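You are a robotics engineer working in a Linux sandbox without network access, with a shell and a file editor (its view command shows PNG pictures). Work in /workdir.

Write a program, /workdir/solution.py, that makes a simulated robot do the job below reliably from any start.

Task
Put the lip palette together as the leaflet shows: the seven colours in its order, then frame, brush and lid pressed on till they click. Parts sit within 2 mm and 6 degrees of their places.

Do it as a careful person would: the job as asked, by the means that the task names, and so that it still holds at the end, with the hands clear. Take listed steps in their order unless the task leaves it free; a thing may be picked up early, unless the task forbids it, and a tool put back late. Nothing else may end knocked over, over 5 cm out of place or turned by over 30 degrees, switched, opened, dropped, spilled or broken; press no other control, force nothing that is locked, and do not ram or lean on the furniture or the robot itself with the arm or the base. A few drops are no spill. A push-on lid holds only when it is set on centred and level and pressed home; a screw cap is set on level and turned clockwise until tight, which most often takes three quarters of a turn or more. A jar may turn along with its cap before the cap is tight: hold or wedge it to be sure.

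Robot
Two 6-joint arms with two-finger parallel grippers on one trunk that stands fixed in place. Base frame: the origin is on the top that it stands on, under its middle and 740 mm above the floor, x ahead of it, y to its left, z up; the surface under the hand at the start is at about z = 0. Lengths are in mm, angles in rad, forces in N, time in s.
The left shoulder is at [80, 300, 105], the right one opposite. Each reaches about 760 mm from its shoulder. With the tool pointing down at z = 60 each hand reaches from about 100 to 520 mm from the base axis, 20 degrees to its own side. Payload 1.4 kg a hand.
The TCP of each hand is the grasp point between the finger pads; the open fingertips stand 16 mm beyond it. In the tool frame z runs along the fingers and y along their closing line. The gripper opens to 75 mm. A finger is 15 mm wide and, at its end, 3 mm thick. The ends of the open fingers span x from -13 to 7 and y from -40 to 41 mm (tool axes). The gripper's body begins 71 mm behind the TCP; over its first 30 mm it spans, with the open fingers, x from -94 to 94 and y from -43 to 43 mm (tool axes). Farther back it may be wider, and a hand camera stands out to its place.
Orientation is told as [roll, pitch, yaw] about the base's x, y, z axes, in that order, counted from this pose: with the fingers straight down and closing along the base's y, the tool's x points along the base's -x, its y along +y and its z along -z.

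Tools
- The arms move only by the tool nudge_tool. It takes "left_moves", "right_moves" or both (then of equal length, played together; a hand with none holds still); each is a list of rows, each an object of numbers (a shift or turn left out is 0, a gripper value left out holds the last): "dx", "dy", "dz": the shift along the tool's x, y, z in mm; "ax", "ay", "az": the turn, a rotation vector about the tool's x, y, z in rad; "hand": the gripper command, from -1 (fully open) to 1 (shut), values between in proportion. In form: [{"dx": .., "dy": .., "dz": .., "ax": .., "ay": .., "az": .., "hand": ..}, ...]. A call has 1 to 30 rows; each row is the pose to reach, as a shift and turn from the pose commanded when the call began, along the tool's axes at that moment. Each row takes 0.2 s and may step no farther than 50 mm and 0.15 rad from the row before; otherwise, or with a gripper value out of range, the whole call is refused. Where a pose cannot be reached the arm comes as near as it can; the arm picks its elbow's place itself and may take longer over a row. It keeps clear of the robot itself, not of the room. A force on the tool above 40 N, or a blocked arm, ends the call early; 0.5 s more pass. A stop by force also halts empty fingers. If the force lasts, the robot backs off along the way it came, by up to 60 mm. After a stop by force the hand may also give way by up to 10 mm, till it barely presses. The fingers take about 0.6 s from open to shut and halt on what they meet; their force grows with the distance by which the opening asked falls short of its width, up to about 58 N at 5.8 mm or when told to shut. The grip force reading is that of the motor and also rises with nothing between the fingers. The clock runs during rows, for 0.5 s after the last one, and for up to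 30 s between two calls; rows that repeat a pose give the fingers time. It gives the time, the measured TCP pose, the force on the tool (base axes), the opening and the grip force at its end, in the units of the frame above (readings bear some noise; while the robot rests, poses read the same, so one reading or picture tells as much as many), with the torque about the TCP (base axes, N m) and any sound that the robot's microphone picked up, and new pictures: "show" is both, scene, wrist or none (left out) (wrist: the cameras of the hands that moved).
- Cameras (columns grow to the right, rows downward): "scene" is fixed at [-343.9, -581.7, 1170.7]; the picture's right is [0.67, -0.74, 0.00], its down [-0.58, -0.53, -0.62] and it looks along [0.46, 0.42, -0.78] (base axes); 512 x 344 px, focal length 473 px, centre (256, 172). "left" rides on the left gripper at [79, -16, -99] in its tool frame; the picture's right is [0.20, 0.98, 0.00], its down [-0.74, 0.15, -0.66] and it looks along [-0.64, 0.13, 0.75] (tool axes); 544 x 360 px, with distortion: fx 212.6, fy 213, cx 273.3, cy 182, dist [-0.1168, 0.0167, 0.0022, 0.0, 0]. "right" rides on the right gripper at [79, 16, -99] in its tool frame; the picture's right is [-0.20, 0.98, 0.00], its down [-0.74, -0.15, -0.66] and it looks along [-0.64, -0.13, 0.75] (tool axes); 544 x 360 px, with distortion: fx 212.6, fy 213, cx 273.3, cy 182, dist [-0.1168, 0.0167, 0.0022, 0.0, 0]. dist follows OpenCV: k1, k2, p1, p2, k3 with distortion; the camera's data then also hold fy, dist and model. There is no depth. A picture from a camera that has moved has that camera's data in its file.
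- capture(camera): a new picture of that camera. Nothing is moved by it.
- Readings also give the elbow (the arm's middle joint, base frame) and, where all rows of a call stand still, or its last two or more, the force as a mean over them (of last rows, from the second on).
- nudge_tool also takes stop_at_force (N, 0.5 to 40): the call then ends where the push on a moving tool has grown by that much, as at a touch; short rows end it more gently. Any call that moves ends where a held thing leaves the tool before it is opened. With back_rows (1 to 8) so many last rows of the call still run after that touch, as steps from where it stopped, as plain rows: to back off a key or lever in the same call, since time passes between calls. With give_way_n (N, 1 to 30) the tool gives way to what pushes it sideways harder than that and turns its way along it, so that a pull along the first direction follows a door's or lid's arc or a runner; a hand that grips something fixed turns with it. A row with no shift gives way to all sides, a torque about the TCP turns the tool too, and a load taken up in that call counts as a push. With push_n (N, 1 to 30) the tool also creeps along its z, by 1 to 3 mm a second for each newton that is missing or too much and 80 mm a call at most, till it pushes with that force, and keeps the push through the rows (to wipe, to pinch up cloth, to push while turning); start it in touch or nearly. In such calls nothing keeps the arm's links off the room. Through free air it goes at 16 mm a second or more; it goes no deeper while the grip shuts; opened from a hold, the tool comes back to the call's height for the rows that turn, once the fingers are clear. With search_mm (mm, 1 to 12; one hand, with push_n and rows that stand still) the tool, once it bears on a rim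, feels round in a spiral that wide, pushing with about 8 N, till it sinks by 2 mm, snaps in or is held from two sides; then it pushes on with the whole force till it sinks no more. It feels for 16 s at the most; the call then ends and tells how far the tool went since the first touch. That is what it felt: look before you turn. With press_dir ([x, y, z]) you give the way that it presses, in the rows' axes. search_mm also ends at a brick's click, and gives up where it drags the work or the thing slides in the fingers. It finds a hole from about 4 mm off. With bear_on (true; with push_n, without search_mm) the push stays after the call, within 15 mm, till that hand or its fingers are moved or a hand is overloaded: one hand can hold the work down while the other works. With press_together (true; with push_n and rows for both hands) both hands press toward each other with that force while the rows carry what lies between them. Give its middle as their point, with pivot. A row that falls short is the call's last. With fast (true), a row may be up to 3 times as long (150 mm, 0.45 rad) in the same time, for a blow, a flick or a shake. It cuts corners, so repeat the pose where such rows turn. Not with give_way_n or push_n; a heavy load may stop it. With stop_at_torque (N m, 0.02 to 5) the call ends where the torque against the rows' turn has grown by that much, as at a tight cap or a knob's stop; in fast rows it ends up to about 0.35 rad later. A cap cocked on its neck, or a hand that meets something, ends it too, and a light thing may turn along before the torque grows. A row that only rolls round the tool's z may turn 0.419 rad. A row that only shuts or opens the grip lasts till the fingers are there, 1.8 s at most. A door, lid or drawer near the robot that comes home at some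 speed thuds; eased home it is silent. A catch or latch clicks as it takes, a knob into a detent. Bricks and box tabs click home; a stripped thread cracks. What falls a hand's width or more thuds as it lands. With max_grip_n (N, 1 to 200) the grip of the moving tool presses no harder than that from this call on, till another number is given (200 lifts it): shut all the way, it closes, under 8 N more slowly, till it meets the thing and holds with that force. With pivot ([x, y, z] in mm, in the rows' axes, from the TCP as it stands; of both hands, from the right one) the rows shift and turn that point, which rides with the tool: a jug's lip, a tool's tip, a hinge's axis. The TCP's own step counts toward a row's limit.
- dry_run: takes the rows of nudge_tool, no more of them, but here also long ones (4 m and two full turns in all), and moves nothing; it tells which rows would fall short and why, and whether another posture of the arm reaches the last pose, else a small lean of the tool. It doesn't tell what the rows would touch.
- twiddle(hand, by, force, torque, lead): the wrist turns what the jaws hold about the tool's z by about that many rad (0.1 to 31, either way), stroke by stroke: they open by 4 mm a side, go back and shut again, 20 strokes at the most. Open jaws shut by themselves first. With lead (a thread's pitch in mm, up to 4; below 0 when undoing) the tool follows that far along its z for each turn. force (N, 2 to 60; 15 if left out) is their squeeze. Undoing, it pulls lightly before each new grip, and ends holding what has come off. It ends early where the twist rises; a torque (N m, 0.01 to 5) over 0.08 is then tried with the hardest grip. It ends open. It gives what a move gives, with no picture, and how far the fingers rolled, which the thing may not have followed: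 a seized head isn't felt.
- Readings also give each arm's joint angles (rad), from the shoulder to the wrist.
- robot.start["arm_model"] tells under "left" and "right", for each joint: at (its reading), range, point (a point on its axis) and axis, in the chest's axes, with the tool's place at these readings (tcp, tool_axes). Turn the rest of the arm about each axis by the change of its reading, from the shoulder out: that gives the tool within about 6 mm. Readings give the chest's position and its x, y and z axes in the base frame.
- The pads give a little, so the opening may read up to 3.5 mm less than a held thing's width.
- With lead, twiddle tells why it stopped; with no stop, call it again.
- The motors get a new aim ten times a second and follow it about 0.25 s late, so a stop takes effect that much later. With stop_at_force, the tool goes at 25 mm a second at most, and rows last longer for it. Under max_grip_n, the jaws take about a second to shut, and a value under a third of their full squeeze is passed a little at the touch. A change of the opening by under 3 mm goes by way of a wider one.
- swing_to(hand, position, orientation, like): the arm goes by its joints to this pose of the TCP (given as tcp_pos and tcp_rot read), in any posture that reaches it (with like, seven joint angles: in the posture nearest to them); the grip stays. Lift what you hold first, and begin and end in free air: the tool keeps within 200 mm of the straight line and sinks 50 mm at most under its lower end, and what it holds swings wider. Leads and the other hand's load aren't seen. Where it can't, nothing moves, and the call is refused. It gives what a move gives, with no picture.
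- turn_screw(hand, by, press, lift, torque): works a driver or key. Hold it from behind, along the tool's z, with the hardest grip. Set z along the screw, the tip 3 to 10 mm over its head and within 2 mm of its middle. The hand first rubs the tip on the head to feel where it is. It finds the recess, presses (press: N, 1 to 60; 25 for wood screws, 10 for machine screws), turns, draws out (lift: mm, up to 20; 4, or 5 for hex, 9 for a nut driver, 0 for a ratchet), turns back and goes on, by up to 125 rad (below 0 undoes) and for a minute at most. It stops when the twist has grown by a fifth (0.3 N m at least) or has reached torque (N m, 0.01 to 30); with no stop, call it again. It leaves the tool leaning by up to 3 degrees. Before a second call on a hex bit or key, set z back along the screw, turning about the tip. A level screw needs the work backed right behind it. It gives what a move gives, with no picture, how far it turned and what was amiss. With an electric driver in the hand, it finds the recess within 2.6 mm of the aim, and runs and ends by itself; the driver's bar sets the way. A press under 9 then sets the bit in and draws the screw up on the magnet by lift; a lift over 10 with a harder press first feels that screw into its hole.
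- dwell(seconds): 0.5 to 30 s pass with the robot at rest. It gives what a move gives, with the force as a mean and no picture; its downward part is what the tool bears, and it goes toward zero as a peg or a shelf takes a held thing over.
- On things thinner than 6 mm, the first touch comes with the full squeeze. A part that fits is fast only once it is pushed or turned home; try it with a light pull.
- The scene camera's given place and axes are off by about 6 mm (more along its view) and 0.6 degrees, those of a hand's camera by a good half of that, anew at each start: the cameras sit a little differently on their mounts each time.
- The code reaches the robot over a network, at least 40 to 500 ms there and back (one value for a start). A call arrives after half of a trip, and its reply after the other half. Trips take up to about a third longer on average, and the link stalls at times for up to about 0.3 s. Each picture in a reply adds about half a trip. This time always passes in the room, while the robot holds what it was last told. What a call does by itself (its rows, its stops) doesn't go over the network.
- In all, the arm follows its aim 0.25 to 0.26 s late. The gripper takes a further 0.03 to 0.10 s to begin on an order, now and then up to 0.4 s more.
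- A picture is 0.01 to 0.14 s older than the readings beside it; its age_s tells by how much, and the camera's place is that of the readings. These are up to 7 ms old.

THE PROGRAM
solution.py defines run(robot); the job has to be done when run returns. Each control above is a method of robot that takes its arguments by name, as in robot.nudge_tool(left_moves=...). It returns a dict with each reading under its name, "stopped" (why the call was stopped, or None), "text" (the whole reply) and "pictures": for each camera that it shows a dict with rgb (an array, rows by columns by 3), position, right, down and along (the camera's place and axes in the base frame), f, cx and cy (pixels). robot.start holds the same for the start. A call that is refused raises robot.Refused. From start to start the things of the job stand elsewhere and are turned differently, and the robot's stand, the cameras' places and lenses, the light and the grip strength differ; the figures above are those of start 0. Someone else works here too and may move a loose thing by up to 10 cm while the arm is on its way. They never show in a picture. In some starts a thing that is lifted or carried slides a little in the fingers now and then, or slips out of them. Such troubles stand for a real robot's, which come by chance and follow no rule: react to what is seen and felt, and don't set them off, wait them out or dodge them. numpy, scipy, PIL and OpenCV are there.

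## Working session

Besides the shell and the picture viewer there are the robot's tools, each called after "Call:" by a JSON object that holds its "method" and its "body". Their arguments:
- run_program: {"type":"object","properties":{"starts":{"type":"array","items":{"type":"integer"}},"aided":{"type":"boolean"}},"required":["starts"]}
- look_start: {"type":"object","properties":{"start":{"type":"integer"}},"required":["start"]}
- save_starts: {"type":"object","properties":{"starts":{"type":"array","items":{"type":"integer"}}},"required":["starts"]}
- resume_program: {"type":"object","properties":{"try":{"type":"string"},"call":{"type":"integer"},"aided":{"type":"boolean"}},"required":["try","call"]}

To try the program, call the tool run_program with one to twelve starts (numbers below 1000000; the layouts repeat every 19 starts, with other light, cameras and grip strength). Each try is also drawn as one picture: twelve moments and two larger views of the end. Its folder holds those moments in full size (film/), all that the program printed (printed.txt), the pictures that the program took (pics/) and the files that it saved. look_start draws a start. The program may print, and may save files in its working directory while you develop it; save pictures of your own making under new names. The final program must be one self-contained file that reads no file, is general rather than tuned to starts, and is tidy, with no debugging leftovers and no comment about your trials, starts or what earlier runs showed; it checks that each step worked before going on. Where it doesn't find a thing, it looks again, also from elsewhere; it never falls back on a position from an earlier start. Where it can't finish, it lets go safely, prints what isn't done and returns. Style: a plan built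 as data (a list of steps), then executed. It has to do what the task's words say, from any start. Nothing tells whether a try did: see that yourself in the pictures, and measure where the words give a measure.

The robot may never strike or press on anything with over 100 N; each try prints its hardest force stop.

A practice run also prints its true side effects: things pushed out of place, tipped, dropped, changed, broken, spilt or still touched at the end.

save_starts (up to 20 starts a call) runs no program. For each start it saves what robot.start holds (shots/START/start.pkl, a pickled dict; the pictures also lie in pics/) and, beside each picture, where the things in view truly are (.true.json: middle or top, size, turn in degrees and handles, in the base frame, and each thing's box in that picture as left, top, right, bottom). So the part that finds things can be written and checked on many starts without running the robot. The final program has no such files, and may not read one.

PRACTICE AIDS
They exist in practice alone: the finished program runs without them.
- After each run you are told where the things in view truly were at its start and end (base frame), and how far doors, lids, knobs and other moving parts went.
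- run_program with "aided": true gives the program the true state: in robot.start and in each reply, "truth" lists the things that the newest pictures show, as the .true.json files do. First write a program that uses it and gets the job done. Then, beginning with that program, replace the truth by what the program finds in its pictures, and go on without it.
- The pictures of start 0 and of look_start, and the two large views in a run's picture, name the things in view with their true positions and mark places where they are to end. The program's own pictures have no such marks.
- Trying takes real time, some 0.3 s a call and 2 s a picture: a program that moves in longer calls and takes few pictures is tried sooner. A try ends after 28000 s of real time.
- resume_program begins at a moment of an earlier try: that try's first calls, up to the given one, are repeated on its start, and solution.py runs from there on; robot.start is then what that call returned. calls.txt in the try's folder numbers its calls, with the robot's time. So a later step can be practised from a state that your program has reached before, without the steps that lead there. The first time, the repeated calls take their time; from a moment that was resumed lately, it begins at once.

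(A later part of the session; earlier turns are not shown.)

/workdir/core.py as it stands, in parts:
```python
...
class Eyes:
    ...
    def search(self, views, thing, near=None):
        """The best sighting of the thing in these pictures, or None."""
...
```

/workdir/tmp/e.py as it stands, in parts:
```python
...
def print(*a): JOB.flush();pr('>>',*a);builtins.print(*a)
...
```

```bash
cd /workdir && cat dbg.py sm.py crop.py lab.py rs.py ed.py tmp/tr.py
```

```text
# development wrapper: logs calls, fits and (aided) truth; never feeds truth to the program
import pickle,time,traceback
np.set_printoptions(precision=1,suppress=True,linewidth=220)
TN={'palette case':'case','palette frame':'frame','lip brush':'brush','clear palette lid':'lid','cover tray':'first tray','refill tray':'second tray','palette leaflet':'leaflet',**{c+' colour pan':c for c in COLOURS}}
def tposes(tr):
    T={TN[t['name']]:flat(*t['centre'][:2],t['centre'][2] if 'brush' in t['name'] else t['foot_top_z'][0],np.radians(t['yaw'])) for t in tr if t['name'] in TN}
    return T
OUT=open('out.txt','w')
import builtins
def pr(*a): builtins.print(*a,file=OUT,flush=True)
COUNT_DRY=True;FAULTS={}
class Spy:
    def __init__(s,r,n=0): s.r=r;s.start=r.start;s.Refused=r.Refused;s.log=[r.start]+[{}]*n;s.truth={};s.fresh=set();s.take(r.start)
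    def take(s,r):
        s.fresh=set()
        for t in r.get('truth',[]):
            if t['name'] in TN: s.truth[TN[t['name']]]=t;s.fresh.add(TN[t['name']])
    def __getattr__(s,n):
        def f(**k):
            r=getattr(s.r,n)(**k)
            if n=='dry_run': s.log.append(dict(call=(n,k),text=r['text'])) if COUNT_DRY else 0;return r
            s.log.append(dict(r,call=(n,k)));s.take(r);return r
        return f
class DEyes(Eyes):
    def kind(s,t): return t.name=='case' and (t.shape is FRAMED_CASE or set(s.job.filled))
    def take(s,a,p):
        v=super().take(a,p);v.i=len(s.job.robot.log)-1;v.rec=s.job.robot.log[-1].setdefault('fits',[]) if v.i else [];s.job.robot.log[-1]['toolcam']=s.world.expect(v,s.world.tool(a,a.joints))[0];return v
    def fit(s,v,t,*k):
        guess=s.world.expect(v,s.world.place(t))[0];g,m=super().fit(v,t,*k)
        if g and g.count>=14 and (not k or m>=25):
            if not k: v.rec.append((t.name,s.kind(t),g.pose,guess,m<25))
            if m>=25 or t.name==s.job.focus or t.name=='case': s.job.fits.append('%s%s:%.2f/%d%s%s'%('~' if k else '' if m<25 else '!',t.name[:3],g.quality,g.count,'/m%.0f'%m if 8<m<1e9 else '','/c%.0f'%off_colour(v,t,g) if off_colour(v,t,g)>8 else ''))
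        return g,m
    def follow_held(s,v,t):
        old=t.pose;super().follow_held(v,t);d=step_between(old,t.pose)
        if np.linalg.norm(d[:3])>.8 or np.linalg.norm(d[3:])>.02: s.job.fits.append('SLID%s'%np.r_[d[:3],np.degrees(d[3:])])
    def adopt(s,t,g):
        old=s.world.where(t)[:3,3] if t.pose is not None else None
        super().adopt(t,g);g.view.rec.append((t.name,s.kind(t),g.fit.pose,g.fit.pose,True));pr('   ADOPT',t.name,'v',g.view.i,'q%.2f n%d m%.0f'%(g.fit.quality,g.fit.count,g.fit.merit),old,'->',s.world.where(t)[:3,3],np.degrees(yaw_of(s.world.where(t))).round(),s.job.robot.truth.get(t.name,{}).get('centre'),s.job.robot.truth.get(t.name,{}).get('yaw'))
class DJob(Job):
    def __init__(s,r):
        super().__init__(r);s.eyes=DEyes(s.world);s.eyes.job=s;s.fits=[];s.focus=None;s.pending=None
    def flush(s):
        if s.pending: pr(s.pending,*s.fits,s.cmp());s.pending=None;s.fits=[]
    def cmp(s):
        raw=s.robot.truth;T=tposes(raw.values());W=s.world;n=s.focus
        if n not in T or 'case' not in T: return ''
        o='| T'+('' if n in s.robot.fresh else '?')+' %s %d t%d'%(T[n][:3,3].astype(int),raw[n]['yaw'],raw[n]['tilt']);t=W.things[n]
        c=inverse(T['case'])@T[n];near=np.linalg.norm(c[:2,3])<130
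        if near: o+=' inC %s'%c[:2,3]
        if t.pose is not None:
            e=W.where(t)
            if near and s.case.pose is not None: ec=inverse(W.where(s.case))@e;o+=' dC %s %.1f'%(ec[:3,3]-c[:3,3],np.degrees(wrap(yaw_of(ec)-yaw_of(c),np.pi)))
            else: o+=' d %s %.1f'%(e[:3,3]-T[n][:3,3],np.degrees(wrap(yaw_of(e)-yaw_of(T[n]),np.pi)))
        return o
    def note(s,a,r):
        super().note(a,r);n,k=s.robot.log[-1]['call']
        s.pending=' '.join(map(str,[len(s.robot.log)-1,a.name[0],n[:2]+('P' if r.get('pictures') else ''),s.tool(a)[:3,3],'Fz%.0f'%a.force[2],'w%.0f'%a.width,'STOP '+r['stopped'][:110] if r['stopped'] else '',*[l[:150] for l in r['text'].split('\n') if not l.startswith(('left_','right_','time','chest','stopped')) and 'joints allow' not in l and l]]))
    def play(s,a,path,*b,**k):
        s.flush();t=s.held(a);w=FAULTS.get(t.name) if t else None
        if w is not None and len(path)>6 and a.opening==0 and np.abs(path[-1]-a.aim).max()>(.25 if w<1 else .01) and (w<1 or np.linalg.norm((s.world.where(t)-s.world.where(s.case))[:2,3])<110):
            del FAULTS[t.name];n=max(2,int((len(path)-6)*min(w,1)));super().play(a,path[:n][:30]);s.flush();pr('   FAULT',t.name,w)
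            a.opening=min(75,a.width+9);super().play(a,[a.aim]*3);s.flush();a.opening=0;super().play(a,[a.aim]*2);a.aim,a.astray=a.joints,True;raise Trouble('injected slip')
        return super().play(a,path,*b,**k)
    def align(s,*a,**k): s.flush();return super().align(*a,**k)
    def fetch(s,t,seats): s.flush();s.focus=t.name;return super().fetch(t,seats)
    def pick(s,t,a,g): s.flush();pr('   PICK',t.name,a.name,'lean %.2f'%(np.pi-tilt_of(g.tool)),'o %.1f'%g.opening,'at',g.tool[:3,3]);return super().pick(t,a,g)
    def allows(s,a,t,*k):
        r=super().allows(a,t,*k)
        if body_distance(s.world,t)<=NEAR_BODY: s.flush();pr('   ALLOWS',a.name,t[:3,3],'lean %.2f'%(np.pi-tilt_of(t)),k,r)
        return r
    def set_down(s,t,p): s.flush();pr('   SETDOWN',p[:3,3]);return super().set_down(t,p)
    def over_seat(s,t,seat): r=super().over_seat(t,seat);s.fits.append('OVER%.1f'%r);return r
    def check_pans(s): s.flush();s.focus='all';return super().check_pans()
    def state(s):
        W=s.world
        return dict(start=s.robot.start,n=len(s.robot.log)-1,cov=W.covariance.copy(),order=s.order,filled=s.filled,framed=s.case.shape is FRAMED_CASE,last={t.name:p for t,p in s.last_seen.items()},things={t.name:(t.pose,t.parent and t.parent.name) for t in W.known()},**{a.name:(a.aim,a.opening,a.astray,a.parked,W.errors[a].copy(),W.joints[a]) for a in s.arms})
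    @classmethod
    def load(cls,robot,d):
        sp=Spy(robot,d['n']);sp.start=sp.log[0]=d['start'];s=cls(sp);W=s.world;W.covariance=d['cov'];par={None:None,**{a.name:a for a in s.arms},**W.things};s.order=d['order'];s.eyes.calibrated=set(s.arms)
        s.last_seen={W.things[n]:p for n,p in d['last'].items()}
        s.fill(d.get('filled',set()))
        if d['framed']: s.case.shape=FRAMED_CASE
        for a in s.arms: a.aim,a.opening,a.astray,a.parked,W.errors[a],W.joints[a]=d[a.name];a.note(robot.start)
        for n,(p,q) in d['things'].items(): W.things[n].pose=p;W.things[n].parent=par[q]
        return s
import builtins
def print(*a): JOB.flush();pr('>>',*a);builtins.print(*a)
def run(robot):
    global JOB
    first=0
    if RESUME: first=RESUME[1];job=DJob.load(robot,pickle.load(open('/workdir/runs/%s/states.pkl'%RESUME[0],'rb'))[first])
    else: job=DJob(Spy(robot))
    if INJECT:
        rng=np.random.default_rng(int(abs(robot.start['left_tcp_pos'][2]*1000+robot.start['right_tcp_pos'][0]*10)))
        FAULTS.update({n:float(rng.choice([.3,.5,.7,.9,1,1])) for n in [*rng.choice(list(COLOURS),3,False),*rng.choice(['frame','brush','lid'],2,False)]});pr('FAULTS',FAULTS)
    JOB=job;S={};t0=time.time()
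    try:
        for i,step in enumerate(PLAN):
            if i<first or i in SKIP: continue
            job.flush();S[i]=job.state();pr('== step',i,step,'after call',len(job.robot.log)-1,'t%.0f'%(time.time()-t0),job.order if i==2 else '')
            if not carry_out(job,*step): job.give_up();print('Not done:',step);break
        else: print('The palette is put together.')
    except Exception: pr(traceback.format_exc());raise
    finally:
        job.flush();pr('end t%.0f'%(time.time()-t0));pickle.dump(S,open('states.pkl','wb'))
        for r in job.robot.log:
            for p in r.get('pictures',{}).values(): p['rgb']=np.asarray(p['rgb'],np.uint8)
        pickle.dump(job.robot.log,open('log.pkl','wb'))
# sm.py runprefix : compact summary of each run dir
import glob,sys,re
for d in sorted(glob.glob('/workdir/runs/%s*'%sys.argv[1])):
    try: T=open(d+'/out.txt').read().split('\n')
    except OSError: print(d,'no out.txt');continue
    o=[];step=0;call=0
    for l in T:
        m=re.match(r'(\d+) [lr] ',l)
        if m: call=int(m[1])
        if l.startswith('== step'): step=int(l.split()[2]);o.append('\n  [%d@%d]'%(step,call) if step in(2,9) else '[%d]'%step)
        elif l.startswith('>>'): o.append('\n    %d %s\n   '%(call,l[:140]))
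        elif 'ADOPT' in l and step>0: o.append('ADOPT-%s@%d'%(l.split()[1],call))
        elif 'SETDOWN' in l: o.append('relay@%d'%call)
        elif 'PICK' in l and ' 0.00' not in l: o.append('lean'+l.split()[4])
        elif l.startswith(('end','Trace','  File')) or 'Error' in l: o.append(l[:120])
        if m:
            o+=re.findall(r'OVER(\S+)',l)
            for s in re.findall(r'SLID\[([^\]]*)\]',l): o.append('slid@%d(%s)'%(call,','.join(s.split()[i] for i in(0,2,4))))
            if 'heard' in l: o.append('%s@%d/%s'%(re.findall(r'heard: (\w+)',l)[0],call,re.findall(r'Fz(\S+)',l)[0]))
            if 'STOP' in l: o.append('STOP@%d'%call)
            if '!cas' in l and step>0: o.append('!cas@%d'%call)
    print(d.split('/')[-1],' '.join(o))
# crop.py run "calls" names scale x0,y0,x1,y1 (in upright picture px) cols [g]
from lab import *
import sys,glob
run=glob.glob('runs/%s*'%sys.argv[1])[0];L=pickle.load(open(run+'/log.pkl','rb'));sc=float(sys.argv[4])
names=sys.argv[3].split(',');x0,y0,x1,y1=[int(float(a)*sc) for a in sys.argv[5].split(',')]
arms={h:Chain(L[0],h) for h in('left','right')};ims=[]
for i in eval(sys.argv[2]):
    r=L[i]
    for h,p in r.get('pictures',{}).items():
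        if h=='scene': continue
        v=View(p,arms[h],arms[h].read(r),r[h+'_width'])
        if 'toolcam' in r: v.hide_gripper(r['toolcam'])
        F={n:(FRAMED_CASE if fr is True else case_shape(fr) if fr else SHAPES[n],p,g,ok) for n,fr,p,g,ok in r.get('fits',[])};it=[]
        for n,(s,p,g,ok) in F.items():
            if n in names or 'all' in names:
                it.append((s,p,(0,255,255) if ok else (255,255,0),[(F[m][1],lo,hi) for m in F if m!=n for lo,hi in F[m][0].solids]))
                if len(sys.argv)>7: it.append((s,g,(255,0,255)))
        im=np.ascontiguousarray(draw(v,it,sc)[y0:y1,x0:x1]);cv2.putText(im,str(i),(4,14),0,.5,(255,255,0));ims.append(im)
save('tmp/a.png',tile(ims,int(sys.argv[6]) if len(sys.argv)>6 else 3))
from core import *
import pickle,time
np.set_printoptions(precision=3,suppress=True,linewidth=200)
TN={'palette case':'case','palette frame':'frame','lip brush':'brush','clear palette lid':'lid','cover tray':'first tray','refill tray':'second tray','palette leaflet':'leaflet',**{c+' colour pan':c for c in COLOURS}}
TRUTH=pickle.load(open('/workdir/tmp/truth.pkl','rb'))
def truth(run):
    o={}
    for n,(c,y,z) in TRUTH[run].items():
        n=TN[n]; zz=z[0]
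        if n=='brush': zz=19
        o[n]=flat(c[0],c[1],zz,np.radians(y))
    return o
def load(run):
    L=pickle.load(open(run+'/log.pkl','rb'))
    arms={h:Chain(L[0],h) for h in('left','right')}
    V=[]
    for i,r in enumerate(L):
        for h,p in r.get('pictures',{}).items():
            if h!='scene':
                v=View(p,arms[h],arms[h].read(r),r[h+'_width']);v.i=i;V.append(v)
    return L,arms,V
def draw(v,items,sc=2,hid=False):
    im=np.clip(v.rgb,0,255).astype(np.uint8)
    if hid: im=im.copy();im[v.hidden>0,0]=160
    im=cv2.resize(im,None,fx=sc,fy=sc,interpolation=cv2.INTER_CUBIC)
    for shape,fr,col,*bl in items:
        _,px,seen=v.edge_points(shape,fr,*bl)
        for p in px[seen]: cv2.circle(im,tuple(int(a) for a in ((p+.5)*sc-.5)*16),16 if sc>2 else 12,col,-1,cv2.LINE_AA,4)
    return im[::-1,::-1]
def save(n,im): cv2.imwrite(n,np.ascontiguousarray(im[...,::-1]))
def tile(ims,cols):
    h=max(i.shape[0] for i in ims);w=max(i.shape[1] for i in ims)
    M=np.zeros((h*((len(ims)+cols-1)//cols),w*cols,3),np.uint8)
    for k,i in enumerate(ims): M[k//cols*h:k//cols*h+i.shape[0],k%cols*w:k%cols*w+i.shape[1]]=i
    return M
def prep(W,v):
    a=v.arm;W.moved(a,v.joints);pl=W.tool(a,v.joints)
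    if v.i==0:
        g,r,c=W.expect(v,pl);f=v.locate(finger_shape(a.camera_side,v.width),g,c+np.eye(6)*1e-8);W.take_in(v,pl,f)
    v.hide_gripper(W.expect(v,W.tool(a,v.joints))[0])
def calibrated(run,verbose=False,names=None):
    L,arms,V=load(run);W=World(list(arms.values()));tr=truth(run)
    for n,t in W.things.items():
        if n in tr: W.put(t,tr[n],[.4,.4,.3 if n!='brush' else 1.5,.002,.002,.006])
    for v in V:
        if v.width<70: continue
        prep(W,v);v.fits={};out=[]
        for n in names or ('case','frame')+TRAYS+tuple(COLOURS)+('lid','brush'):
            t=W.things[n];g,r,c=W.expect(v,W.place(t))
            if np.linalg.norm(g[:3,3])>(420 if n not in COLOURS else 330): continue
            f=v.locate(t.shape,g,c,W.blockers(v,t))
            if f is None or f.count<14: continue
            e=step_between(g,f.pose)+f.step;m=e@np.linalg.solve(c+f.covariance,e)
            ok=f.quality>.4 and m<25 and f.merit>3
            out.append('%s q%.2f n%d m%.0f%s'%(n[:6],f.quality,f.count,m,'' if ok else ' X'))
            if ok: W.take_in(v,W.place(t),f);v.fits[n]=f
        v.cam=W.camera(v.arm,v.joints)[0]
        if verbose: print(v.i,v.arm.name,'|'.join(out))
    return W,[v for v in V if v.width>70],tr
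import glob
_L={}
def getview(run,i):
    run=glob.glob('/workdir/runs/%s*'%run)[0]
    if run not in _L:
        if len(_L)>1: _L.clear()
        L=pickle.load(open(run+'/log.pkl','rb'));_L[run]=L,{h:Chain(L[0],h) for h in('left','right')}
    L,arms=_L[run];r=L[i];(h,p),=[x for x in r['pictures'].items() if x[0]!='scene'];v=View(p,arms[h],arms[h].read(r),r[h+'_width']);v.hide_gripper(r['toolcam']);v.i=i
    v.F={n:(FRAMED_CASE if fr is True else case_shape(fr) if fr else SHAPES[n],p,g,ok) for n,fr,p,g,ok in r.get('fits',[])}
    return v
def fitted(run,name):
    run=glob.glob('/workdir/runs/%s*'%run)[0];L=pickle.load(open(run+'/log.pkl','rb'))
    return [i for i,r in enumerate(L) if any(f[0]==name for f in r.get('fits',[]))]
# survey replay on logged runs: rs.py runprefix...
import os;os.environ['OMP_NUM_THREADS']=os.environ['OPENBLAS_NUM_THREADS']='1'
import sys,glob,pickle,re
from multiprocessing import Pool
def one(d):
    G={};os.chdir('/workdir/tmp');exec(open('/workdir/core.py').read()+'\n'+open('/workdir/dbg.py').read().replace("open('out.txt','w')","open('rs_%s.txt','w')"%d.split('/')[-1]),G);G['cv2'].setNumThreads(1)
    np=G['np'];L=pickle.load(open(d+'/log.pkl','rb'))
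    class R: start=L[0];Refused=KeyError
    sp=G['Spy'](R);job=G['DJob'](sp);G['JOB']=job;W=job.world
    for r in L[:20]: sp.take(r)
    V=[job.eyes.take(a,L[0]['pictures'][a.name]) for a in job.arms]
    for i,r in enumerate(L[1:40],1):
        if len(V)==15: break
        if 'time' not in r: continue
        n,kw=r['call'];a=job.arms[int(kw.get('hand')=='right' or 'right_moves' in kw)];sp.log=L[:i]+[dict(r,fits=[])];job.note(a,r)
        if r.get('pictures'): V.append(job.eyes.take(a,r['pictures'][a.name]))
    names=os.environ.get('NAMES');names=eval(names) if names else (*G['TRAYS'],"case","frame","leaflet","brush","lid",*G['COLOURS'])
    job.eyes.discover(V,[job.things[n] for n in names]);T=G['tposes'](sp.truth.values());o=[]
    if 'leaflet' in T: T['leaflet']=T['leaflet']@G['flat'](0,-96)
    Q={m[1]:m[2] for m in re.finditer(r'ADOPT (.+?) v \d+ q(\S+)',open('rs_%s.txt'%d.split('/')[-1]).read())}
    for n in names:
        t=job.things[n]
        if t.pose is None: o.append(n+' MISSING');continue
        e=min(np.linalg.norm((W.where(t)-T[m])[:2,3]) for m in (G['TRAYS'] if 'tray' in n else [n]) if m in T) if n in T else -1
        if e>6 or float(Q[n])<t.shape.least+.06 or n=='leaflet': o.append('%s e%.0f q%s'%(n,e,Q[n]))
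    lf=job.things['leaflet']
    if lf.pose is not None:
        rd=[G['read_order'](v,W.expect(v,W.place(lf))[0]@G['PAGE']) for v in V];o.append('reads %s'%[''.join(c[:2] for c in r) for r in rd if r])
    print(d[-11:],o,flush=True)
if __name__=='__main__':
    Pool(2,maxtasksperchild=1).map(one,[d for p in sys.argv[1:] for d in sorted(glob.glob('/workdir/runs/%s*'%p))],1)
def sub(f,a,b):
    f=[p for p in __import__('glob').glob('/workdir/src/%s*'%f)][0] if not f.endswith('.py') else f
    s=open(f).read();assert s.count(a)==1,(f,a,s.count(a));open(f,'w').write(s.replace(a,b))
def between(f,a,b,new):
    f=[p for p in __import__('glob').glob('/workdir/src/%s*'%f)][0] if not f.endswith('.py') else f
    s=open(f).read();assert s.count(a)==1,(f,a,s.count(a));i=s.index(a);j=s.index(b,i+1) if b else len(s);open(f,'w').write(s[:i]+new+s[j:])
import sys,pickle,glob
L=pickle.load(open(glob.glob('/workdir/runs/%s*'%sys.argv[1])[0]+'/log.pkl','rb'))
for i in eval(sys.argv[2]):
    print(i,[(t['name'][:6],t['centre'],t['yaw'],t['tilt'],t['foot_top_z']) for t in L[i].get('truth',[]) if any(n in t['name'] for n in sys.argv[3].split(','))])
```

```bash
cd /workdir; cp -r src tmp/src_ctx8a; ls runs | tail -50 | tr '\n' ' '; df -h /workdir | tail -1; head -c 5000 runs/028_start64/out.txt
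```

```text
014_start0 015_start0 016_start0 017_start0 018_start0 019_start0 020_start0 021_start1 021_start2 021_start3 021_start4 022_start0 023_start0 024_start20 024_start23 024_start24 024_start25 024_start31 024_start35 025_start26 025_start27 025_start28 025_start29 025_start30 025_start32 025_start33 025_start34 025_start36 025_start37 025_start54 026_start27 026_start28 026_start33 026_start36 027_start38 027_start40 027_start41 027_start43 027_start44 027_start48 028_start40 028_start41 028_start43 028_start44 028_start48 028_start57 028_start58 028_start61 028_start64 028_start69 /dev/vda        252G  8.1G   74G  10% /
FAULTS {np.str_('red'): 0.7, np.str_('purple'): 0.5, np.str_('brown'): 1.0, np.str_('brush'): 0.3, np.str_('frame'): 0.7}
== step 0 ('survey',) after call 0 t0 
1 r nu [ 394.9 -297.1  120.8] Fz-1 w75  
2 r sw [ 394.9 -297.1  120.8] Fz0 w75  
3 r nu [ 209.1 -591.   129.7] Fz2 w75  
4 l nu [396.9 300.2 108.8] Fz1 w75  
5 l sw [396.9 300.2 108.8] Fz0 w75  
6 l nuP [329.9 280.1 139.7] Fz-0 w75  
7 l nuP [329.9  89.6 128.8] Fz-1 w75  
8 l nuP [260.1 -11.3 130.3] Fz-1 w75  
9 l nuP [260.  149.4 140.2] Fz1 w75  
10 l nuP [260.5 329.9 139.4] Fz2 w75  
11 l nu [258.5 439.8 141.7] Fz-0 w75  
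12 l nuP [260.  470.2 139.6] Fz1 w75  
13 l nuP [210.  589.5 129.9] Fz-1 w75  
14 l nu [210.  589.8 130.3] Fz-1 w75  
15 r nuP [ 330.  -280.6  139.3] Fz-0 w75  
16 r nuP [329.6 -90.1 130. ] Fz0 w75  
17 r nuP [260.6  10.3 130.5] Fz-0 w75  
18 r nuP [ 259.5 -150.4  139.8] Fz-0 w75  
   ADOPT first tray v 15 q0.65 n54 m18 None -> [ 348.9 -394.3    0. ] 2.0 [345.0, -395.0, 10.0] -90.0
   ADOPT second tray v 17 q0.71 n43 m17 None -> [328.1 121.7   0. ] 79.0 [331.0, 121.0, 5.0] -102.0
   ADOPT case v 18 q0.73 n226 m95 None -> [ 236.  -194.3    0. ] -167.0 [233.0, -192.0, 5.0] -168.0
   ADOPT frame v 15 q0.68 n195 m73 None -> [ 273.7 -396.2    5. ] -89.0 [269.0, -395.0, 15.0] -90.0
   ADOPT leaflet v 15 q0.73 n55 m23 None -> [ 522.5 -143.     0.1] -87.0 [621.0, -139.0, 133.0] -88.0
   ADOPT brush v 0 q0.80 n60 m30 None -> [ 435.8 -397.3   16.9] 91.0 [433.0, -395.0, 19.0] -90.0
   ADOPT lid v 15 q0.74 n92 m40 None -> [ 360.2 -394.     5.1] 90.0 [359.0, -395.0, 13.0] -90.0
   ADOPT purple v 8 q0.81 n48 m24 None -> [ 246.  -110.7   -0. ] -22.0 [247.0, -108.0, 7.0] 158.0
   ADOPT red v 17 q0.78 n54 m25 None -> [254.8  61.3   5. ] 43.0 [255.0, 63.0, 12.0] -137.0
   ADOPT pink v 10 q0.86 n45 m24 None -> [308.7 305.3   0. ] 25.0 [309.0, 307.0, 7.0] -155.0
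   ADOPT gold v 19 q0.77 n46 m22 None -> [283.8 -52.3  -0. ] 66.0 [201.0, 182.0, 7.0] 19.0
   ADOPT orange v 6 q0.84 n48 m26 None -> [412.2  47.1   5. ] 10.0 [415.0, 47.0, 12.0] -171.0
   ADOPT brown v 17 q0.83 n40 m20 None -> [ 445.2 -120.2   -0. ] 37.0 [448.0, -121.0, 7.0] 37.0
   ADOPT beige v 13 q0.54 n40 m8 None -> [ 38.5 527.9  -0. ] 89.0 [284.0, -51.0, 7.0] -116.0
19 r nuP [ 259.7 -330.3  140.1] Fz-1 w75  cas:0.79/18 cas:0.57/57 cas:0.53/133 cas:0.78/92 cas:0.63/94 cas:0.58/203 !gol:0.75/54/c39 !gol:0.74/38/c27 
== step 1 ('read_leaflet',) after call 19 t353 
== step 2 ('lay', 0) after call 19 t353 ['beige', 'gold', 'orange', 'pink', 'red', 'purple', 'brown']
   PICK beige left lean 0.00 o 45.0 at [ 0.8  0.  20.8]
20 r nu [ 221.6 -568.4  135.3] Fz0 w75  | T [284 -51   0] -116 t0 d [-245.5  578.9   -0. ] 25.5
21 r nu [ 210.3 -590.2  129.9] Fz0 w75  | T [284 -51   0] -116 t0 d [-245.5  578.9   -0. ] 25.5
22 l nuP [ 38.7 528.7  66.1] Fz0 w75  !bei:0.36/47/c17 | T [284 -51   0] -116 t0
>> lay: the beige is not where it was
23 l nuP [ 40.8 502.6 119.5] Fz0 w75  | T [284 -51   0] -116 t0
   ADOPT beige v 24 q0.56 n45 m9 None -> [ 63.9 530.3  -0. ] 90.0 [284.0, -51.0, 7.0] -116.0
24 l nuP [ 62.2 518.6 120.7] Fz-1 w75  | T [284 -51   0] -116 t0 d [-220.1  581.3   -0. ] 26.2
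   PICK beige left lean 0.00 o 45.0 at [ 0.8  0.  20.8]
25 l nuP [ 63.8 530.9  65.7] Fz1 w75  !bei:0.31/47/c20 | T [284 -51   0] -116 t0
>> lay: the beige is not where it was
26 l nuP [ 63.2 505.8 119.9] Fz1 w75  | T [284 -51   0] -116 t0
27 l nuP [ 86.3 518.1 119.5] Fz0 w75  | T [284 -51   0] -116 t0
28 l nu [ 46.1 505.1 119.8] Fz1 w75  | T [284 -51   0] -116 t0
29 l nuP [ 42.3 519.1 120.3] Fz-1 w75  | T [284 -51   0] -116 t0
30 l nu [283.7 287.9 131.7] Fz-1 w75  | T [284 -51   0] -116 t0
31 l nuP [249.1 180.7 135.3] Fz-0 w75  | T [284 -51   0] -116 t0
32 l nuP [189.9 100.3 129.7] Fz-0 w75  | T [284 -51   0] -116 t0
33 l nuP [339.6 130.3 125.1] Fz0 w75  | T [284 -51   0] -116 t0
34 l nuP [238.7 300.4 134.5] Fz-1 w75  | T [284 -51   0] -116 t0
35 l nuP [329.5 399.5 129.2] Fz0 w75  | T [284 -51   0] -116 t0
36 l nuP [200.  380.1 130.1] Fz0 w75  | T [284 -51   0] -116 t0
37 l nu [252.  273.5 130.3] Fz-0 w75  | T [284 -51   0] -116 t0
38 l nuP [200.3 230.9 130.2] Fz0 w75  | T [284 -51   0] -116 t0
39 l nu [307.8 523.8 127.4] Fz-0 w75  | T [284 -51   0] -116 t0
40 l nuP [299.5 542.  125.6] Fz0 w75  | T [284 -51   0] -116 t0
41 l nuP [149.7 559.6 129.7] Fz0 w75  | T [284 -51   0] -116 t0
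42 l nu [210.  590.6 130.1] Fz2 w75  | T [284 -51   0] -116 t0
43 r nu [ 250.5 -181.2  134.2] Fz0 w75  | T [284 -51   0] -116 t0
44 r nuP [ 249.8 -180.9  134.3] Fz-0 w75  cas:0.66/218 | T [284 -51   0] -116 t0
45 r nuP [ 189.4 -100.3  129.2] Fz-0 w75  cas:0.75/133 !gol:0.69/40/c30 | T [284 -51   0] -116 t0
46 r nuP [ 339.8 -128.8  124.3] Fz0 w75  cas:0.76/96 | T [284 -51   0] -116 t0
47 r nuP [ 239.8 -300.9  135.3] Fz1 w75  cas:0.69/218 | T [284 -51   0] -116 t0
   ADOPT beige v 48 q0.56 n27 m7 None -> [ 450.2 -359.8    5. ] -2.0 [284.0, -51.0, 7.0] -116.0
48 r nuP [ 329.4 -399.   129.9] Fz-1 w75  | T [284 -51   0] -116 t0 d [ 166.2 -308.8    5
```

```bash
cd /workdir && python3 sm.py 028_start48 | cut -c1-400; grep -n "ADOPT" runs/028_start48/out.txt | cut -c1-200
```

```text
028_start48 [0] [1] 
  [2@19] lean0.12 
    29 >> lay: injected slip
    ADOPT-beige@42 
    47 >> lay: the beige is not where it was
    ADOPT-beige@55 
    61 >> lay: the beige is not where it was
    ADOPT-beige@71 
    76 >> lay: the beige is not where it was
    ADOPT-beige@77 relay@83 
    87 >> lay: the beige is not where it was
    ADOPT-beige@96 
    102 >> lay: the beige is not where it was
    ADOPT-beige@111 
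    116 >> lay: the beige is not where it was
    ADOPT-beige@124 
    129 >> lay: the beige is not where it was
    ADOPT-beige@137 
    143 >> lay: the beige is not where it was
    
    147 >> Not done: ('lay', 0)
    end t1215
21:   ADOPT first tray v 19 q0.74 n52 m23 None -> [ 300.1 -267.7   -0. ] 81.0 [296.0, -264.0, 10.0] -97.0
22:   ADOPT second tray v 10 q0.72 n49 m20 None -> [294.7 286.3  -0. ] 1.0 [295.0, 285.0, 5.0] -90.0
23:   ADOPT case v 17 q0.77 n202 m93 None -> [187.6  22.9   0.1] -90.0 [186.0, 22.0, 5.0] -90.0
24:   ADOPT frame v 19 q0.65 n155 m53 None -> [ 219.  -255.2    5.1] -97.0 [221.0, -255.0, 15.0] -97.0
25:   ADOPT leaflet v 7 q0.73 n56 m23 None -> [468.8  66.7   0. ] -92.0 [565.0, 63.0, 133.0] -92.0
26:   ADOPT brush v 0 q0.82 n60 m31 None -> [ 384.2 -276.1   17.1] 83.0 [383.0, -275.0, 19.0] -97.0
27:   ADOPT lid v 15 q0.77 n92 m43 None -> [ 311.2 -266.     4.9] 83.0 [310.0, -266.0, 13.0] -97.0
28:   ADOPT purple v 6 q0.84 n48 m26 None -> [306.4  41.   -0. ] -9.0 [307.0, 39.0, 7.0] 171.0
29:   ADOPT red v 17 q0.76 n46 m20 None -> [256.2 107.7  -0. ] 41.0 [256.0, 108.0, 7.0] -139.0
30:   ADOPT pink v 9 q0.85 n46 m25 None -> [277.3 -26.1  -0. ] 125.0 [277.0, -26.0, 7.0] 127.0
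31:   ADOPT gold v 16 q0.81 n46 m23 None -> [398.1  29.6  -0. ] 14.0 [398.0, 29.0, 7.0] 13.0
32:   ADOPT orange v 6 q0.85 n48 m26 None -> [267.6 448.3  -0. ] 36.0 [268.0, 448.0, 7.0] 36.0
33:   ADOPT brown v 17 q0.84 n46 m24 None -> [341.5 243.4   5. ] 87.0 [341.0, 243.0, 12.0] 87.0
34:   ADOPT beige v 10 q0.67 n48 m17 None -> [392.1 347.5   5. ] 41.0 [392.0, 346.0, 12.0] 39.0
64:   ADOPT beige v 43 q0.62 n19 m4 None -> [233.  148.2   0. ] -1.0 [237.0, 148.0, 11.0] 13.0
80:   ADOPT beige v 56 q0.57 n18 m4 None -> [233.1 152.3   4.9] 2.0 [237.0, 148.0, 11.0] 13.0
99:   ADOPT beige v 72 q0.65 n18 m4 None -> [232.9 148.1   0. ] -1.0 [237.0, 148.0, 11.0] 13.0
108:   ADOPT beige v 78 q0.53 n47 m11 None -> [236.8 150.3   4.8] 4.0 [237.0, 148.0, 11.0] 13.0
131:   ADOPT beige v 97 q0.57 n41 m11 None -> [261.6 191.9   5. ] 57.0 [263.0, 192.0, 11.0] 49.0
149:   ADOPT beige v 112 q0.54 n41 m10 None -> [261.8 191.7   5. ] 60.0 [263.0, 192.0, 11.0] 49.0
165:   ADOPT beige v 125 q0.54 n41 m10 None -> [261.5 191.6   5. ] 59.0 [263.0, 192.0, 11.0] 49.0
181:   ADOPT beige v 138 q0.58 n41 m12 None -> [261.7 191.7   5. ] 58.0 [263.0, 192.0, 11.0] 49.0
```

```bash
cd /workdir && cat > tmp/ad.py <<'E'
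import glob,re,numpy as np
C='beige gold orange pink red purple brown'.split()
rows={}
for f in sorted(glob.glob('runs/02[4-8]*/out.txt')):
    step=0
    for l in open(f):
        if l.startswith('== step'): step=int(l.split()[2])
        m=re.search(r'ADOPT (.+?) v (\d+) q(\S+) n(\d+) m(\S+) (.*?) -> \[(.*?)\] \S+ \[(.*?)\]',l)
        if m:
            p=np.array(m[7].split(),float);t=np.array(m[8].split(','),float);e=np.linalg.norm(p[:2]-t[:2])
            k='pan' if m[1] in C else m[1]
            if 'tray' in k or k=='leaflet': continue
            rows.setdefault((k,step>0,e<10),[]).append((float(m[3]),int(m[4]),int(float(m[5])),f[5:16],m[1][:3],int(m[2])))
for k,v in sorted(rows.items()):
    v.sort();print(k,len(v),v[:9] if k[2] else v[::-1][:12])
E
python3 tmp/ad.py
```

```text
('brush', False, np.True_) 37 [(0.64, 60, 20, '025_start33', 'bru', 16), (0.72, 60, 25, '025_start37', 'bru', 16), (0.73, 60, 25, '024_start31', 'bru', 16), (0.73, 60, 26, '024_start35', 'bru', 7), (0.73, 60, 26, '025_start30', 'bru', 0), (0.74, 60, 26, '025_start34', 'bru', 16), (0.75, 60, 26, '024_start24', 'bru', 16), (0.75, 60, 26, '025_start36', 'bru', 8), (0.76, 60, 27, '026_start33', 'bru', 16)]
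('brush', True, np.True_) 14 [(0.65, 52, 18, '027_start44', 'bru', 255), (0.68, 53, 19, '027_start40', 'bru', 218), (0.69, 51, 18, '028_start40', 'bru', 244), (0.69, 60, 23, '025_start33', 'bru', 214), (0.7, 60, 23, '025_start33', 'bru', 200), (0.7, 60, 23, '025_start33', 'bru', 207), (0.7, 60, 24, '025_start33', 'bru', 170), (0.7, 60, 24, '025_start33', 'bru', 175), (0.7, 60, 24, '025_start33', 'bru', 189)]
('case', False, np.True_) 37 [(0.5, 230, 43, '025_start34', 'cas', 17), (0.52, 256, 55, '024_start35', 'cas', 6), (0.53, 256, 58, '025_start36', 'cas', 6), (0.54, 246, 58, '028_start58', 'cas', 16), (0.54, 256, 60, '025_start30', 'cas', 18), (0.55, 242, 60, '024_start20', 'cas', 16), (0.58, 256, 69, '024_start31', 'cas', 17), (0.59, 250, 71, '024_start24', 'cas', 8), (0.62, 239, 75, '025_start37', 'cas', 18)]
('case', True, np.False_) 4 [(0.72, 61, 23, '028_start43', 'cas', 324), (0.68, 66, 23, '028_start43', 'cas', 408), (0.65, 66, 21, '028_start43', 'cas', 382), (0.64, 68, 21, '028_start43', 'cas', 361)]
('case', True, np.True_) 4 [(0.64, 153, 50, '028_start43', 'cas', 334), (0.64, 154, 51, '028_start43', 'cas', 392), (0.71, 51, 20, '028_start43', 'cas', 369), (0.73, 109, 44, '024_start24', 'cas', 30)]
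('frame', False, np.True_) 37 [(0.55, 144, 36, '025_start34', 'fra', 19), (0.61, 192, 59, '025_start37', 'fra', 19), (0.61, 195, 61, '024_start31', 'fra', 19), (0.62, 149, 48, '024_start25', 'fra', 8), (0.62, 195, 62, '025_start27', 'fra', 19), (0.63, 123, 39, '025_start36', 'fra', 8), (0.63, 149, 49, '027_start44', 'fra', 8), (0.64, 139, 45, '024_start35', 'fra', 9), (0.64, 149, 51, '028_start44', 'fra', 8)]
('frame', True, np.True_) 15 [(0.58, 185, 51, '027_start43', 'fra', 216), (0.6, 185, 56, '024_start35', 'fra', 230), (0.6, 196, 59, '027_start44', 'fra', 213), (0.64, 178, 58, '027_start41', 'fra', 160), (0.64, 178, 59, '028_start41', 'fra', 191), (0.64, 182, 61, '028_start41', 'fra', 192), (0.65, 148, 52, '027_start48', 'fra', 183), (0.66, 139, 49, '028_start43', 'fra', 208), (0.66, 161, 53, '028_start69', 'fra', 192)]
('lid', False, np.True_) 37 [(0.67, 92, 34, '025_start30', 'lid', 15), (0.69, 89, 34, '025_start36', 'lid', 16), (0.7, 92, 37, '025_start32', 'lid', 15), (0.7, 92, 37, '027_start44', 'lid', 0), (0.71, 68, 28, '024_start25', 'lid', 15), (0.71, 92, 37, '028_start44', 'lid', 0), (0.72, 91, 38, '025_start26', 'lid', 15), (0.73, 88, 37, '026_start36', 'lid', 16), (0.73, 90, 38, '028_start40', 'lid', 19)]
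('lid', True, np.False_) 6 [(0.63, 59, 16, '028_start58', 'lid', 395), (0.62, 77, 24, '028_start58', 'lid', 403), (0.59, 72, 18, '028_start58', 'lid', 416), (0.59, 70, 17, '028_start58', 'lid', 418), (0.58, 77, 19, '028_start58', 'lid', 408), (0.56, 80, 20, '028_start58', 'lid', 393)]
('lid', True, np.True_) 9 [(0.6, 69, 17, '028_start58', 'lid', 426), (0.62, 64, 16, '028_start69', 'lid', 270), (0.65, 86, 25, '028_start57', 'lid', 251), (0.65, 87, 24, '027_start38', 'lid', 261), (0.68, 49, 17, '024_start23', 'lid', 154), (0.69, 68, 25, '028_start69', 'lid', 240), (0.78, 78, 35, '028_start57', 'lid', 271), (0.78, 79, 35, '027_start41', 'lid', 202), (0.86, 62, 34, '024_start23', 'lid', 178)]
('pan', False, np.False_) 2 [(0.77, 46, 22, '028_start64', 'gol', 19), (0.54, 40, 8, '028_start64', 'bei', 13)]
('pan', False, np.True_) 257 [(0.55, 48, 12, '025_start32', 'bei', 9), (0.57, 54, 14, '028_start61', 'bei', 12), (0.6, 39, 11, '025_start34', 'red', 10), (0.6, 54, 15, '025_start28', 'pur', 12), (0.6, 54, 16, '024_start23', 'bei', 12), (0.61, 48, 14, '024_start31', 'bei', 10), (0.62, 38, 12, '025_start30', 'bei', 9), (0.62, 45, 14, '024_start35', 'bei', 10), (0.62, 47, 15, '024_start35', 'gol', 10)]
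('pan', True, np.False_) 17 [(0.8, 29, 14, '027_start43', 'bro', 175), (0.79, 47, 23, '027_start38', 'gol', 71), (0.78, 38, 18, '027_start43', 'gol', 74), (0.78, 38, 17, '028_start61', 'pur', 129), (0.72, 34, 13, '027_start43', 'bro', 171), (0.68, 26, 9, '028_start43', 'bro', 164), (0.62, 34, 10, '027_start38', 'gol', 76), (0.61, 45, 11, '028_start64', 'bei', 90), (0.6, 45, 11, '028_start64', 'bei', 128), (0.6, 21, 4, '028_start58', 'bei', 43), (0.59, 16, 4, '028_start64', 'bei', 199), (0.57, 26, 7, '028_start64', 'bei', 185)]
('pan', True, np.True_) 69 [(0.53, 40, 9, '028_start58', 'bei', 90), (0.53, 47, 11, '028_start48', 'bei', 78), (0.54, 41, 10, '028_start48', 'bei', 112), (0.54, 41, 10, '028_start48', 'bei', 125), (0.55, 45, 9, '024_start24', 'gol', 36), (0.57, 18, 4, '028_start48', 'bei', 56), (0.57, 41, 11, '028_start48', 'bei', 97), (0.58, 41, 12, '028_start48', 'bei', 138), (0.58, 47, 13, '028_start69', 'bei', 37)]
```

```bash
cd /workdir && grep -h "ADOPT" runs/028_start64/out.txt | tail -12 | cut -c1-160; for r in 027_start43 027_start38 028_start61 028_start58; do echo $r; grep "ADOPT" runs/$r/out.txt | tail -n +15 | cut -c1-160; done; python3 crop.py 028_start64 "[13,24,48,90,128,185]" beige 1 0,0,544,360 3
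```

```text
   ADOPT gold v 19 q0.77 n46 m22 None -> [283.8 -52.3  -0. ] 66.0 [201.0, 182.0, 7.0] 19.0
   ADOPT orange v 6 q0.84 n48 m26 None -> [412.2  47.1   5. ] 10.0 [415.0, 47.0, 12.0] -171.0
   ADOPT brown v 17 q0.83 n40 m20 None -> [ 445.2 -120.2   -0. ] 37.0 [448.0, -121.0, 7.0] 37.0
   ADOPT beige v 13 q0.54 n40 m8 None -> [ 38.5 527.9  -0. ] 89.0 [284.0, -51.0, 7.0] -116.0
   ADOPT beige v 24 q0.56 n45 m9 None -> [ 63.9 530.3  -0. ] 90.0 [284.0, -51.0, 7.0] -116.0
   ADOPT beige v 48 q0.56 n27 m7 None -> [ 450.2 -359.8    5. ] -2.0 [284.0, -51.0, 7.0] -116.0
   ADOPT beige v 90 q0.61 n45 m11 None -> [126.5 528.5  -0. ] 90.0 [284.0, -51.0, 7.0] -116.0
   ADOPT beige v 128 q0.60 n45 m11 None -> [126.7 527.8  -0. ] 90.0 [284.0, -51.0, 7.0] -116.0
   ADOPT beige v 150 q0.55 n27 m6 None -> [423.1  47.5   5. ] -11.0 [284.0, -51.0, 7.0] -116.0
   ADOPT beige v 185 q0.57 n26 m7 None -> [423.9  49.8   5. ] -12.0 [284.0, -51.0, 7.0] -116.0
   ADOPT beige v 199 q0.59 n16 m4 None -> [424.9  51.5   5. ] -12.0 [284.0, -51.0, 7.0] -116.0
   ADOPT beige v 213 q0.56 n17 m4 None -> [426.   55.8   5. ] -12.0 [284.0, -51.0, 7.0] -116.0
027_start43
   ADOPT beige v 41 q0.73 n54 m23 None -> [323.7 -61.8   9.6] 68.0 [325.0, -62.0, 16.0] 69.0
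   ADOPT gold v 72 q0.77 n47 m22 None -> [318.4 -54.8  14.7] 64.0 [326.0, -53.0, 12.0] 63.0
   ADOPT gold v 74 q0.78 n38 m18 [319.5 -54.4  11.9] -> [309.  -80.8  14.3] 63.0 [326.0, -53.0, 12.0] 63.0
   ADOPT gold v 77 q0.74 n40 m17 [309.  -80.8  14.3] -> [319.5 -57.9  14.7] 63.0 [326.0, -53.0, 12.0] 63.0
   ADOPT gold v 81 q0.83 n47 m25 [319.4 -57.8  14.7] -> [324.7 -48.9  14.3] 62.0 [326.0, -53.0, 12.0] 63.0
   ADOPT brown v 171 q0.72 n34 m13 None -> [377.6  75.1  14.5] 151.0 [387.0, 67.0, 12.0] 63.0
   ADOPT brown v 172 q0.79 n45 m21 [377.5  75.1  14.5] -> [381.7  72.1  14.7] 62.0 [387.0, 67.0, 12.0] 63.0
   ADOPT brown v 174 q0.69 n36 m14 [381.7  72.1  14.7] -> [385.4  61.5  14.3] 68.0 [387.0, 67.0, 12.0] 63.0
   ADOPT brown v 175 q0.80 n29 m14 [385.4  61.5  14.3] -> [382.8  57.4  14.6] 62.0 [387.0, 67.0, 12.0] 63.0
   ADOPT frame v 216 q0.58 n185 m51 None -> [411.2 -38.2  -0. ] 63.0 [411.0, -38.0, 10.0] 63.0
027_start38
   ADOPT gold v 53 q0.72 n47 m19 None -> [199.4   5.4  14.7] 105.0 [203.0, 0.0, 12.0] 104.0
   ADOPT gold v 59 q0.79 n47 m23 [198.9   5.4  14.8] -> [200.1  -4.   14.4] 105.0 [203.0, 0.0, 12.0] 104.0
   ADOPT gold v 60 q0.73 n40 m16 [199.9  -3.9  14.4] -> [200.5  -7.6  13.9] 107.0 [203.0, 0.0, 12.0] 104.0
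   ADOPT gold v 71 q0.79 n47 m23 [200.4  -0.3   8.7] -> [192.5  27.7  14.6] 104.0 [203.0, 0.0, 12.0] 104.0
   ADOPT gold v 76 q0.62 n34 m10 [192.6  27.7  14.7] -> [199.2  11.   14.4] 8.0 [203.0, 0.0, 12.0] 104.0
   ADOPT gold v 80 q0.71 n40 m15 [199.4  11.   14.4] -> [195.4  -0.6  14.5] 102.0 [203.0, 0.0, 12.0] 104.0
   ADOPT gold v 86 q0.81 n47 m23 [195.4  -0.6  14.5] -> [199.6  -3.8  14.4] 105.0 [203.0, 0.0, 12.0] 104.0
   ADOPT red v 159 q0.80 n47 m23 None -> [329.8  34.   -0. ] -23.0 [330.0, 33.0, 7.0] -24.0
   ADOPT frame v 218 q0.73 n183 m78 None -> [ 262.8 -192.1   14. ] -87.0 [264.0, -193.0, 23.0] -87.0
   ADOPT lid v 261 q0.65 n87 m24 None -> [182.7 -65.5  12.4] 110.0 [179.0, -67.0, 19.0] -70.0
028_start61
   ADOPT beige v 37 q0.74 n45 m20 None -> [351.5 396.5   0. ] 122.0 [352.0, 395.0, 7.0] 121.0
   ADOPT orange v 78 q0.85 n47 m25 None -> [262.  343.7   0. ] 40.0 [263.0, 338.0, 7.0] -141.0
   ADOPT purple v 129 q0.78 n38 m17 None -> [320.4 226.2   6.1] 92.0 [321.0, 216.0, 12.0] 90.0
   ADOPT frame v 188 q0.77 n190 m88 None -> [249.4 279.6   0.2] -89.0 [248.0, 271.0, 10.0] -89.0
028_start58
   ADOPT beige v 43 q0.60 n21 m4 None -> [237.4 144.3   5.1] -1.0 [378.0, 79.0, 11.0] -18.0
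   ADOPT beige v 80 q0.52 n18 m3 None -> [ 245.7 -318.9    5. ] 100.0 [378.0, 79.0, 11.0] -18.0
   ADOPT beige v 90 q0.53 n40 m9 None -> [380.6  75.4   0. ] -22.0 [378.0, 79.0, 11.0] -18.0
   ADOPT gold v 111 q0.66 n38 m14 [270.7 -21.3  -0.4] -> [222.   21.8   0. ] 115.0 [223.0, 24.0, 7.0] 115.0
   ADOPT orange v 141 q0.83 n42 m22 None -> [400.9  -2.4   6.1] 76.0 [403.0, -1.0, 12.0] 76.0
   ADOPT brown v 225 q0.83 n38 m19 None -> [ 369.6 -106.9    6. ] 74.0 [372.0, -104.0, 14.0] 77.0
   ADOPT beige v 254 q0.65 n30 m10 None -> [423.3  51.3   6. ] 75.0 [418.0, 56.0, 16.0] -103.0
   ADOPT beige v 256 q0.67 n39 m13 [423.3  51.3   6. ] -> [416.9  49.8   6.6] 72.0 [418.0, 56.0, 16.0] -103.0
   ADOPT brush v 354 q0.72 n30 m12 None -> [393.  -50.3  24.6] 79.0 [395.0, -54.0, 23.0] -101.0
   ADOPT lid v 393 q0.56 n80 m20 None -> [364.9 -32.   22.2] 72.0 [357.0, -40.0, 20.0] -99.0
   ADOPT lid v 395 q0.63 n59 m16 [365.1 -32.1  22.3] -> [470.2   9.9  12.5] 169.0 [357.0, -40.0, 20.0] -99.0
   ADOPT lid v 403 q0.62 n77 m24 None -> [389.4 -15.4  17.3] 77.0 [357.0, -40.0, 20.0] -99.0
   ADOPT lid v 408 q0.58 n77 m19 None -> [371.8 -43.3  15.6] 78.0 [357.0, -40.0, 20.0] -99.0
   ADOPT lid v 416 q0.59 n72 m18 None -> [373.4 -43.8  14.1] 78.0 [357.0, -40.0, 20.0] -99.0
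   ADOPT lid v 418 q0.59 n70 m17 None -> [372.5 -43.9  15.4] 78.0 [357.0, -40.0, 20.0] -99.0
   ADOPT lid v 426 q0.60 n69 m17 None -> [352.8 -40.4  19.9] 80.0 [357.0, -40.0, 20.0] -99.0
```

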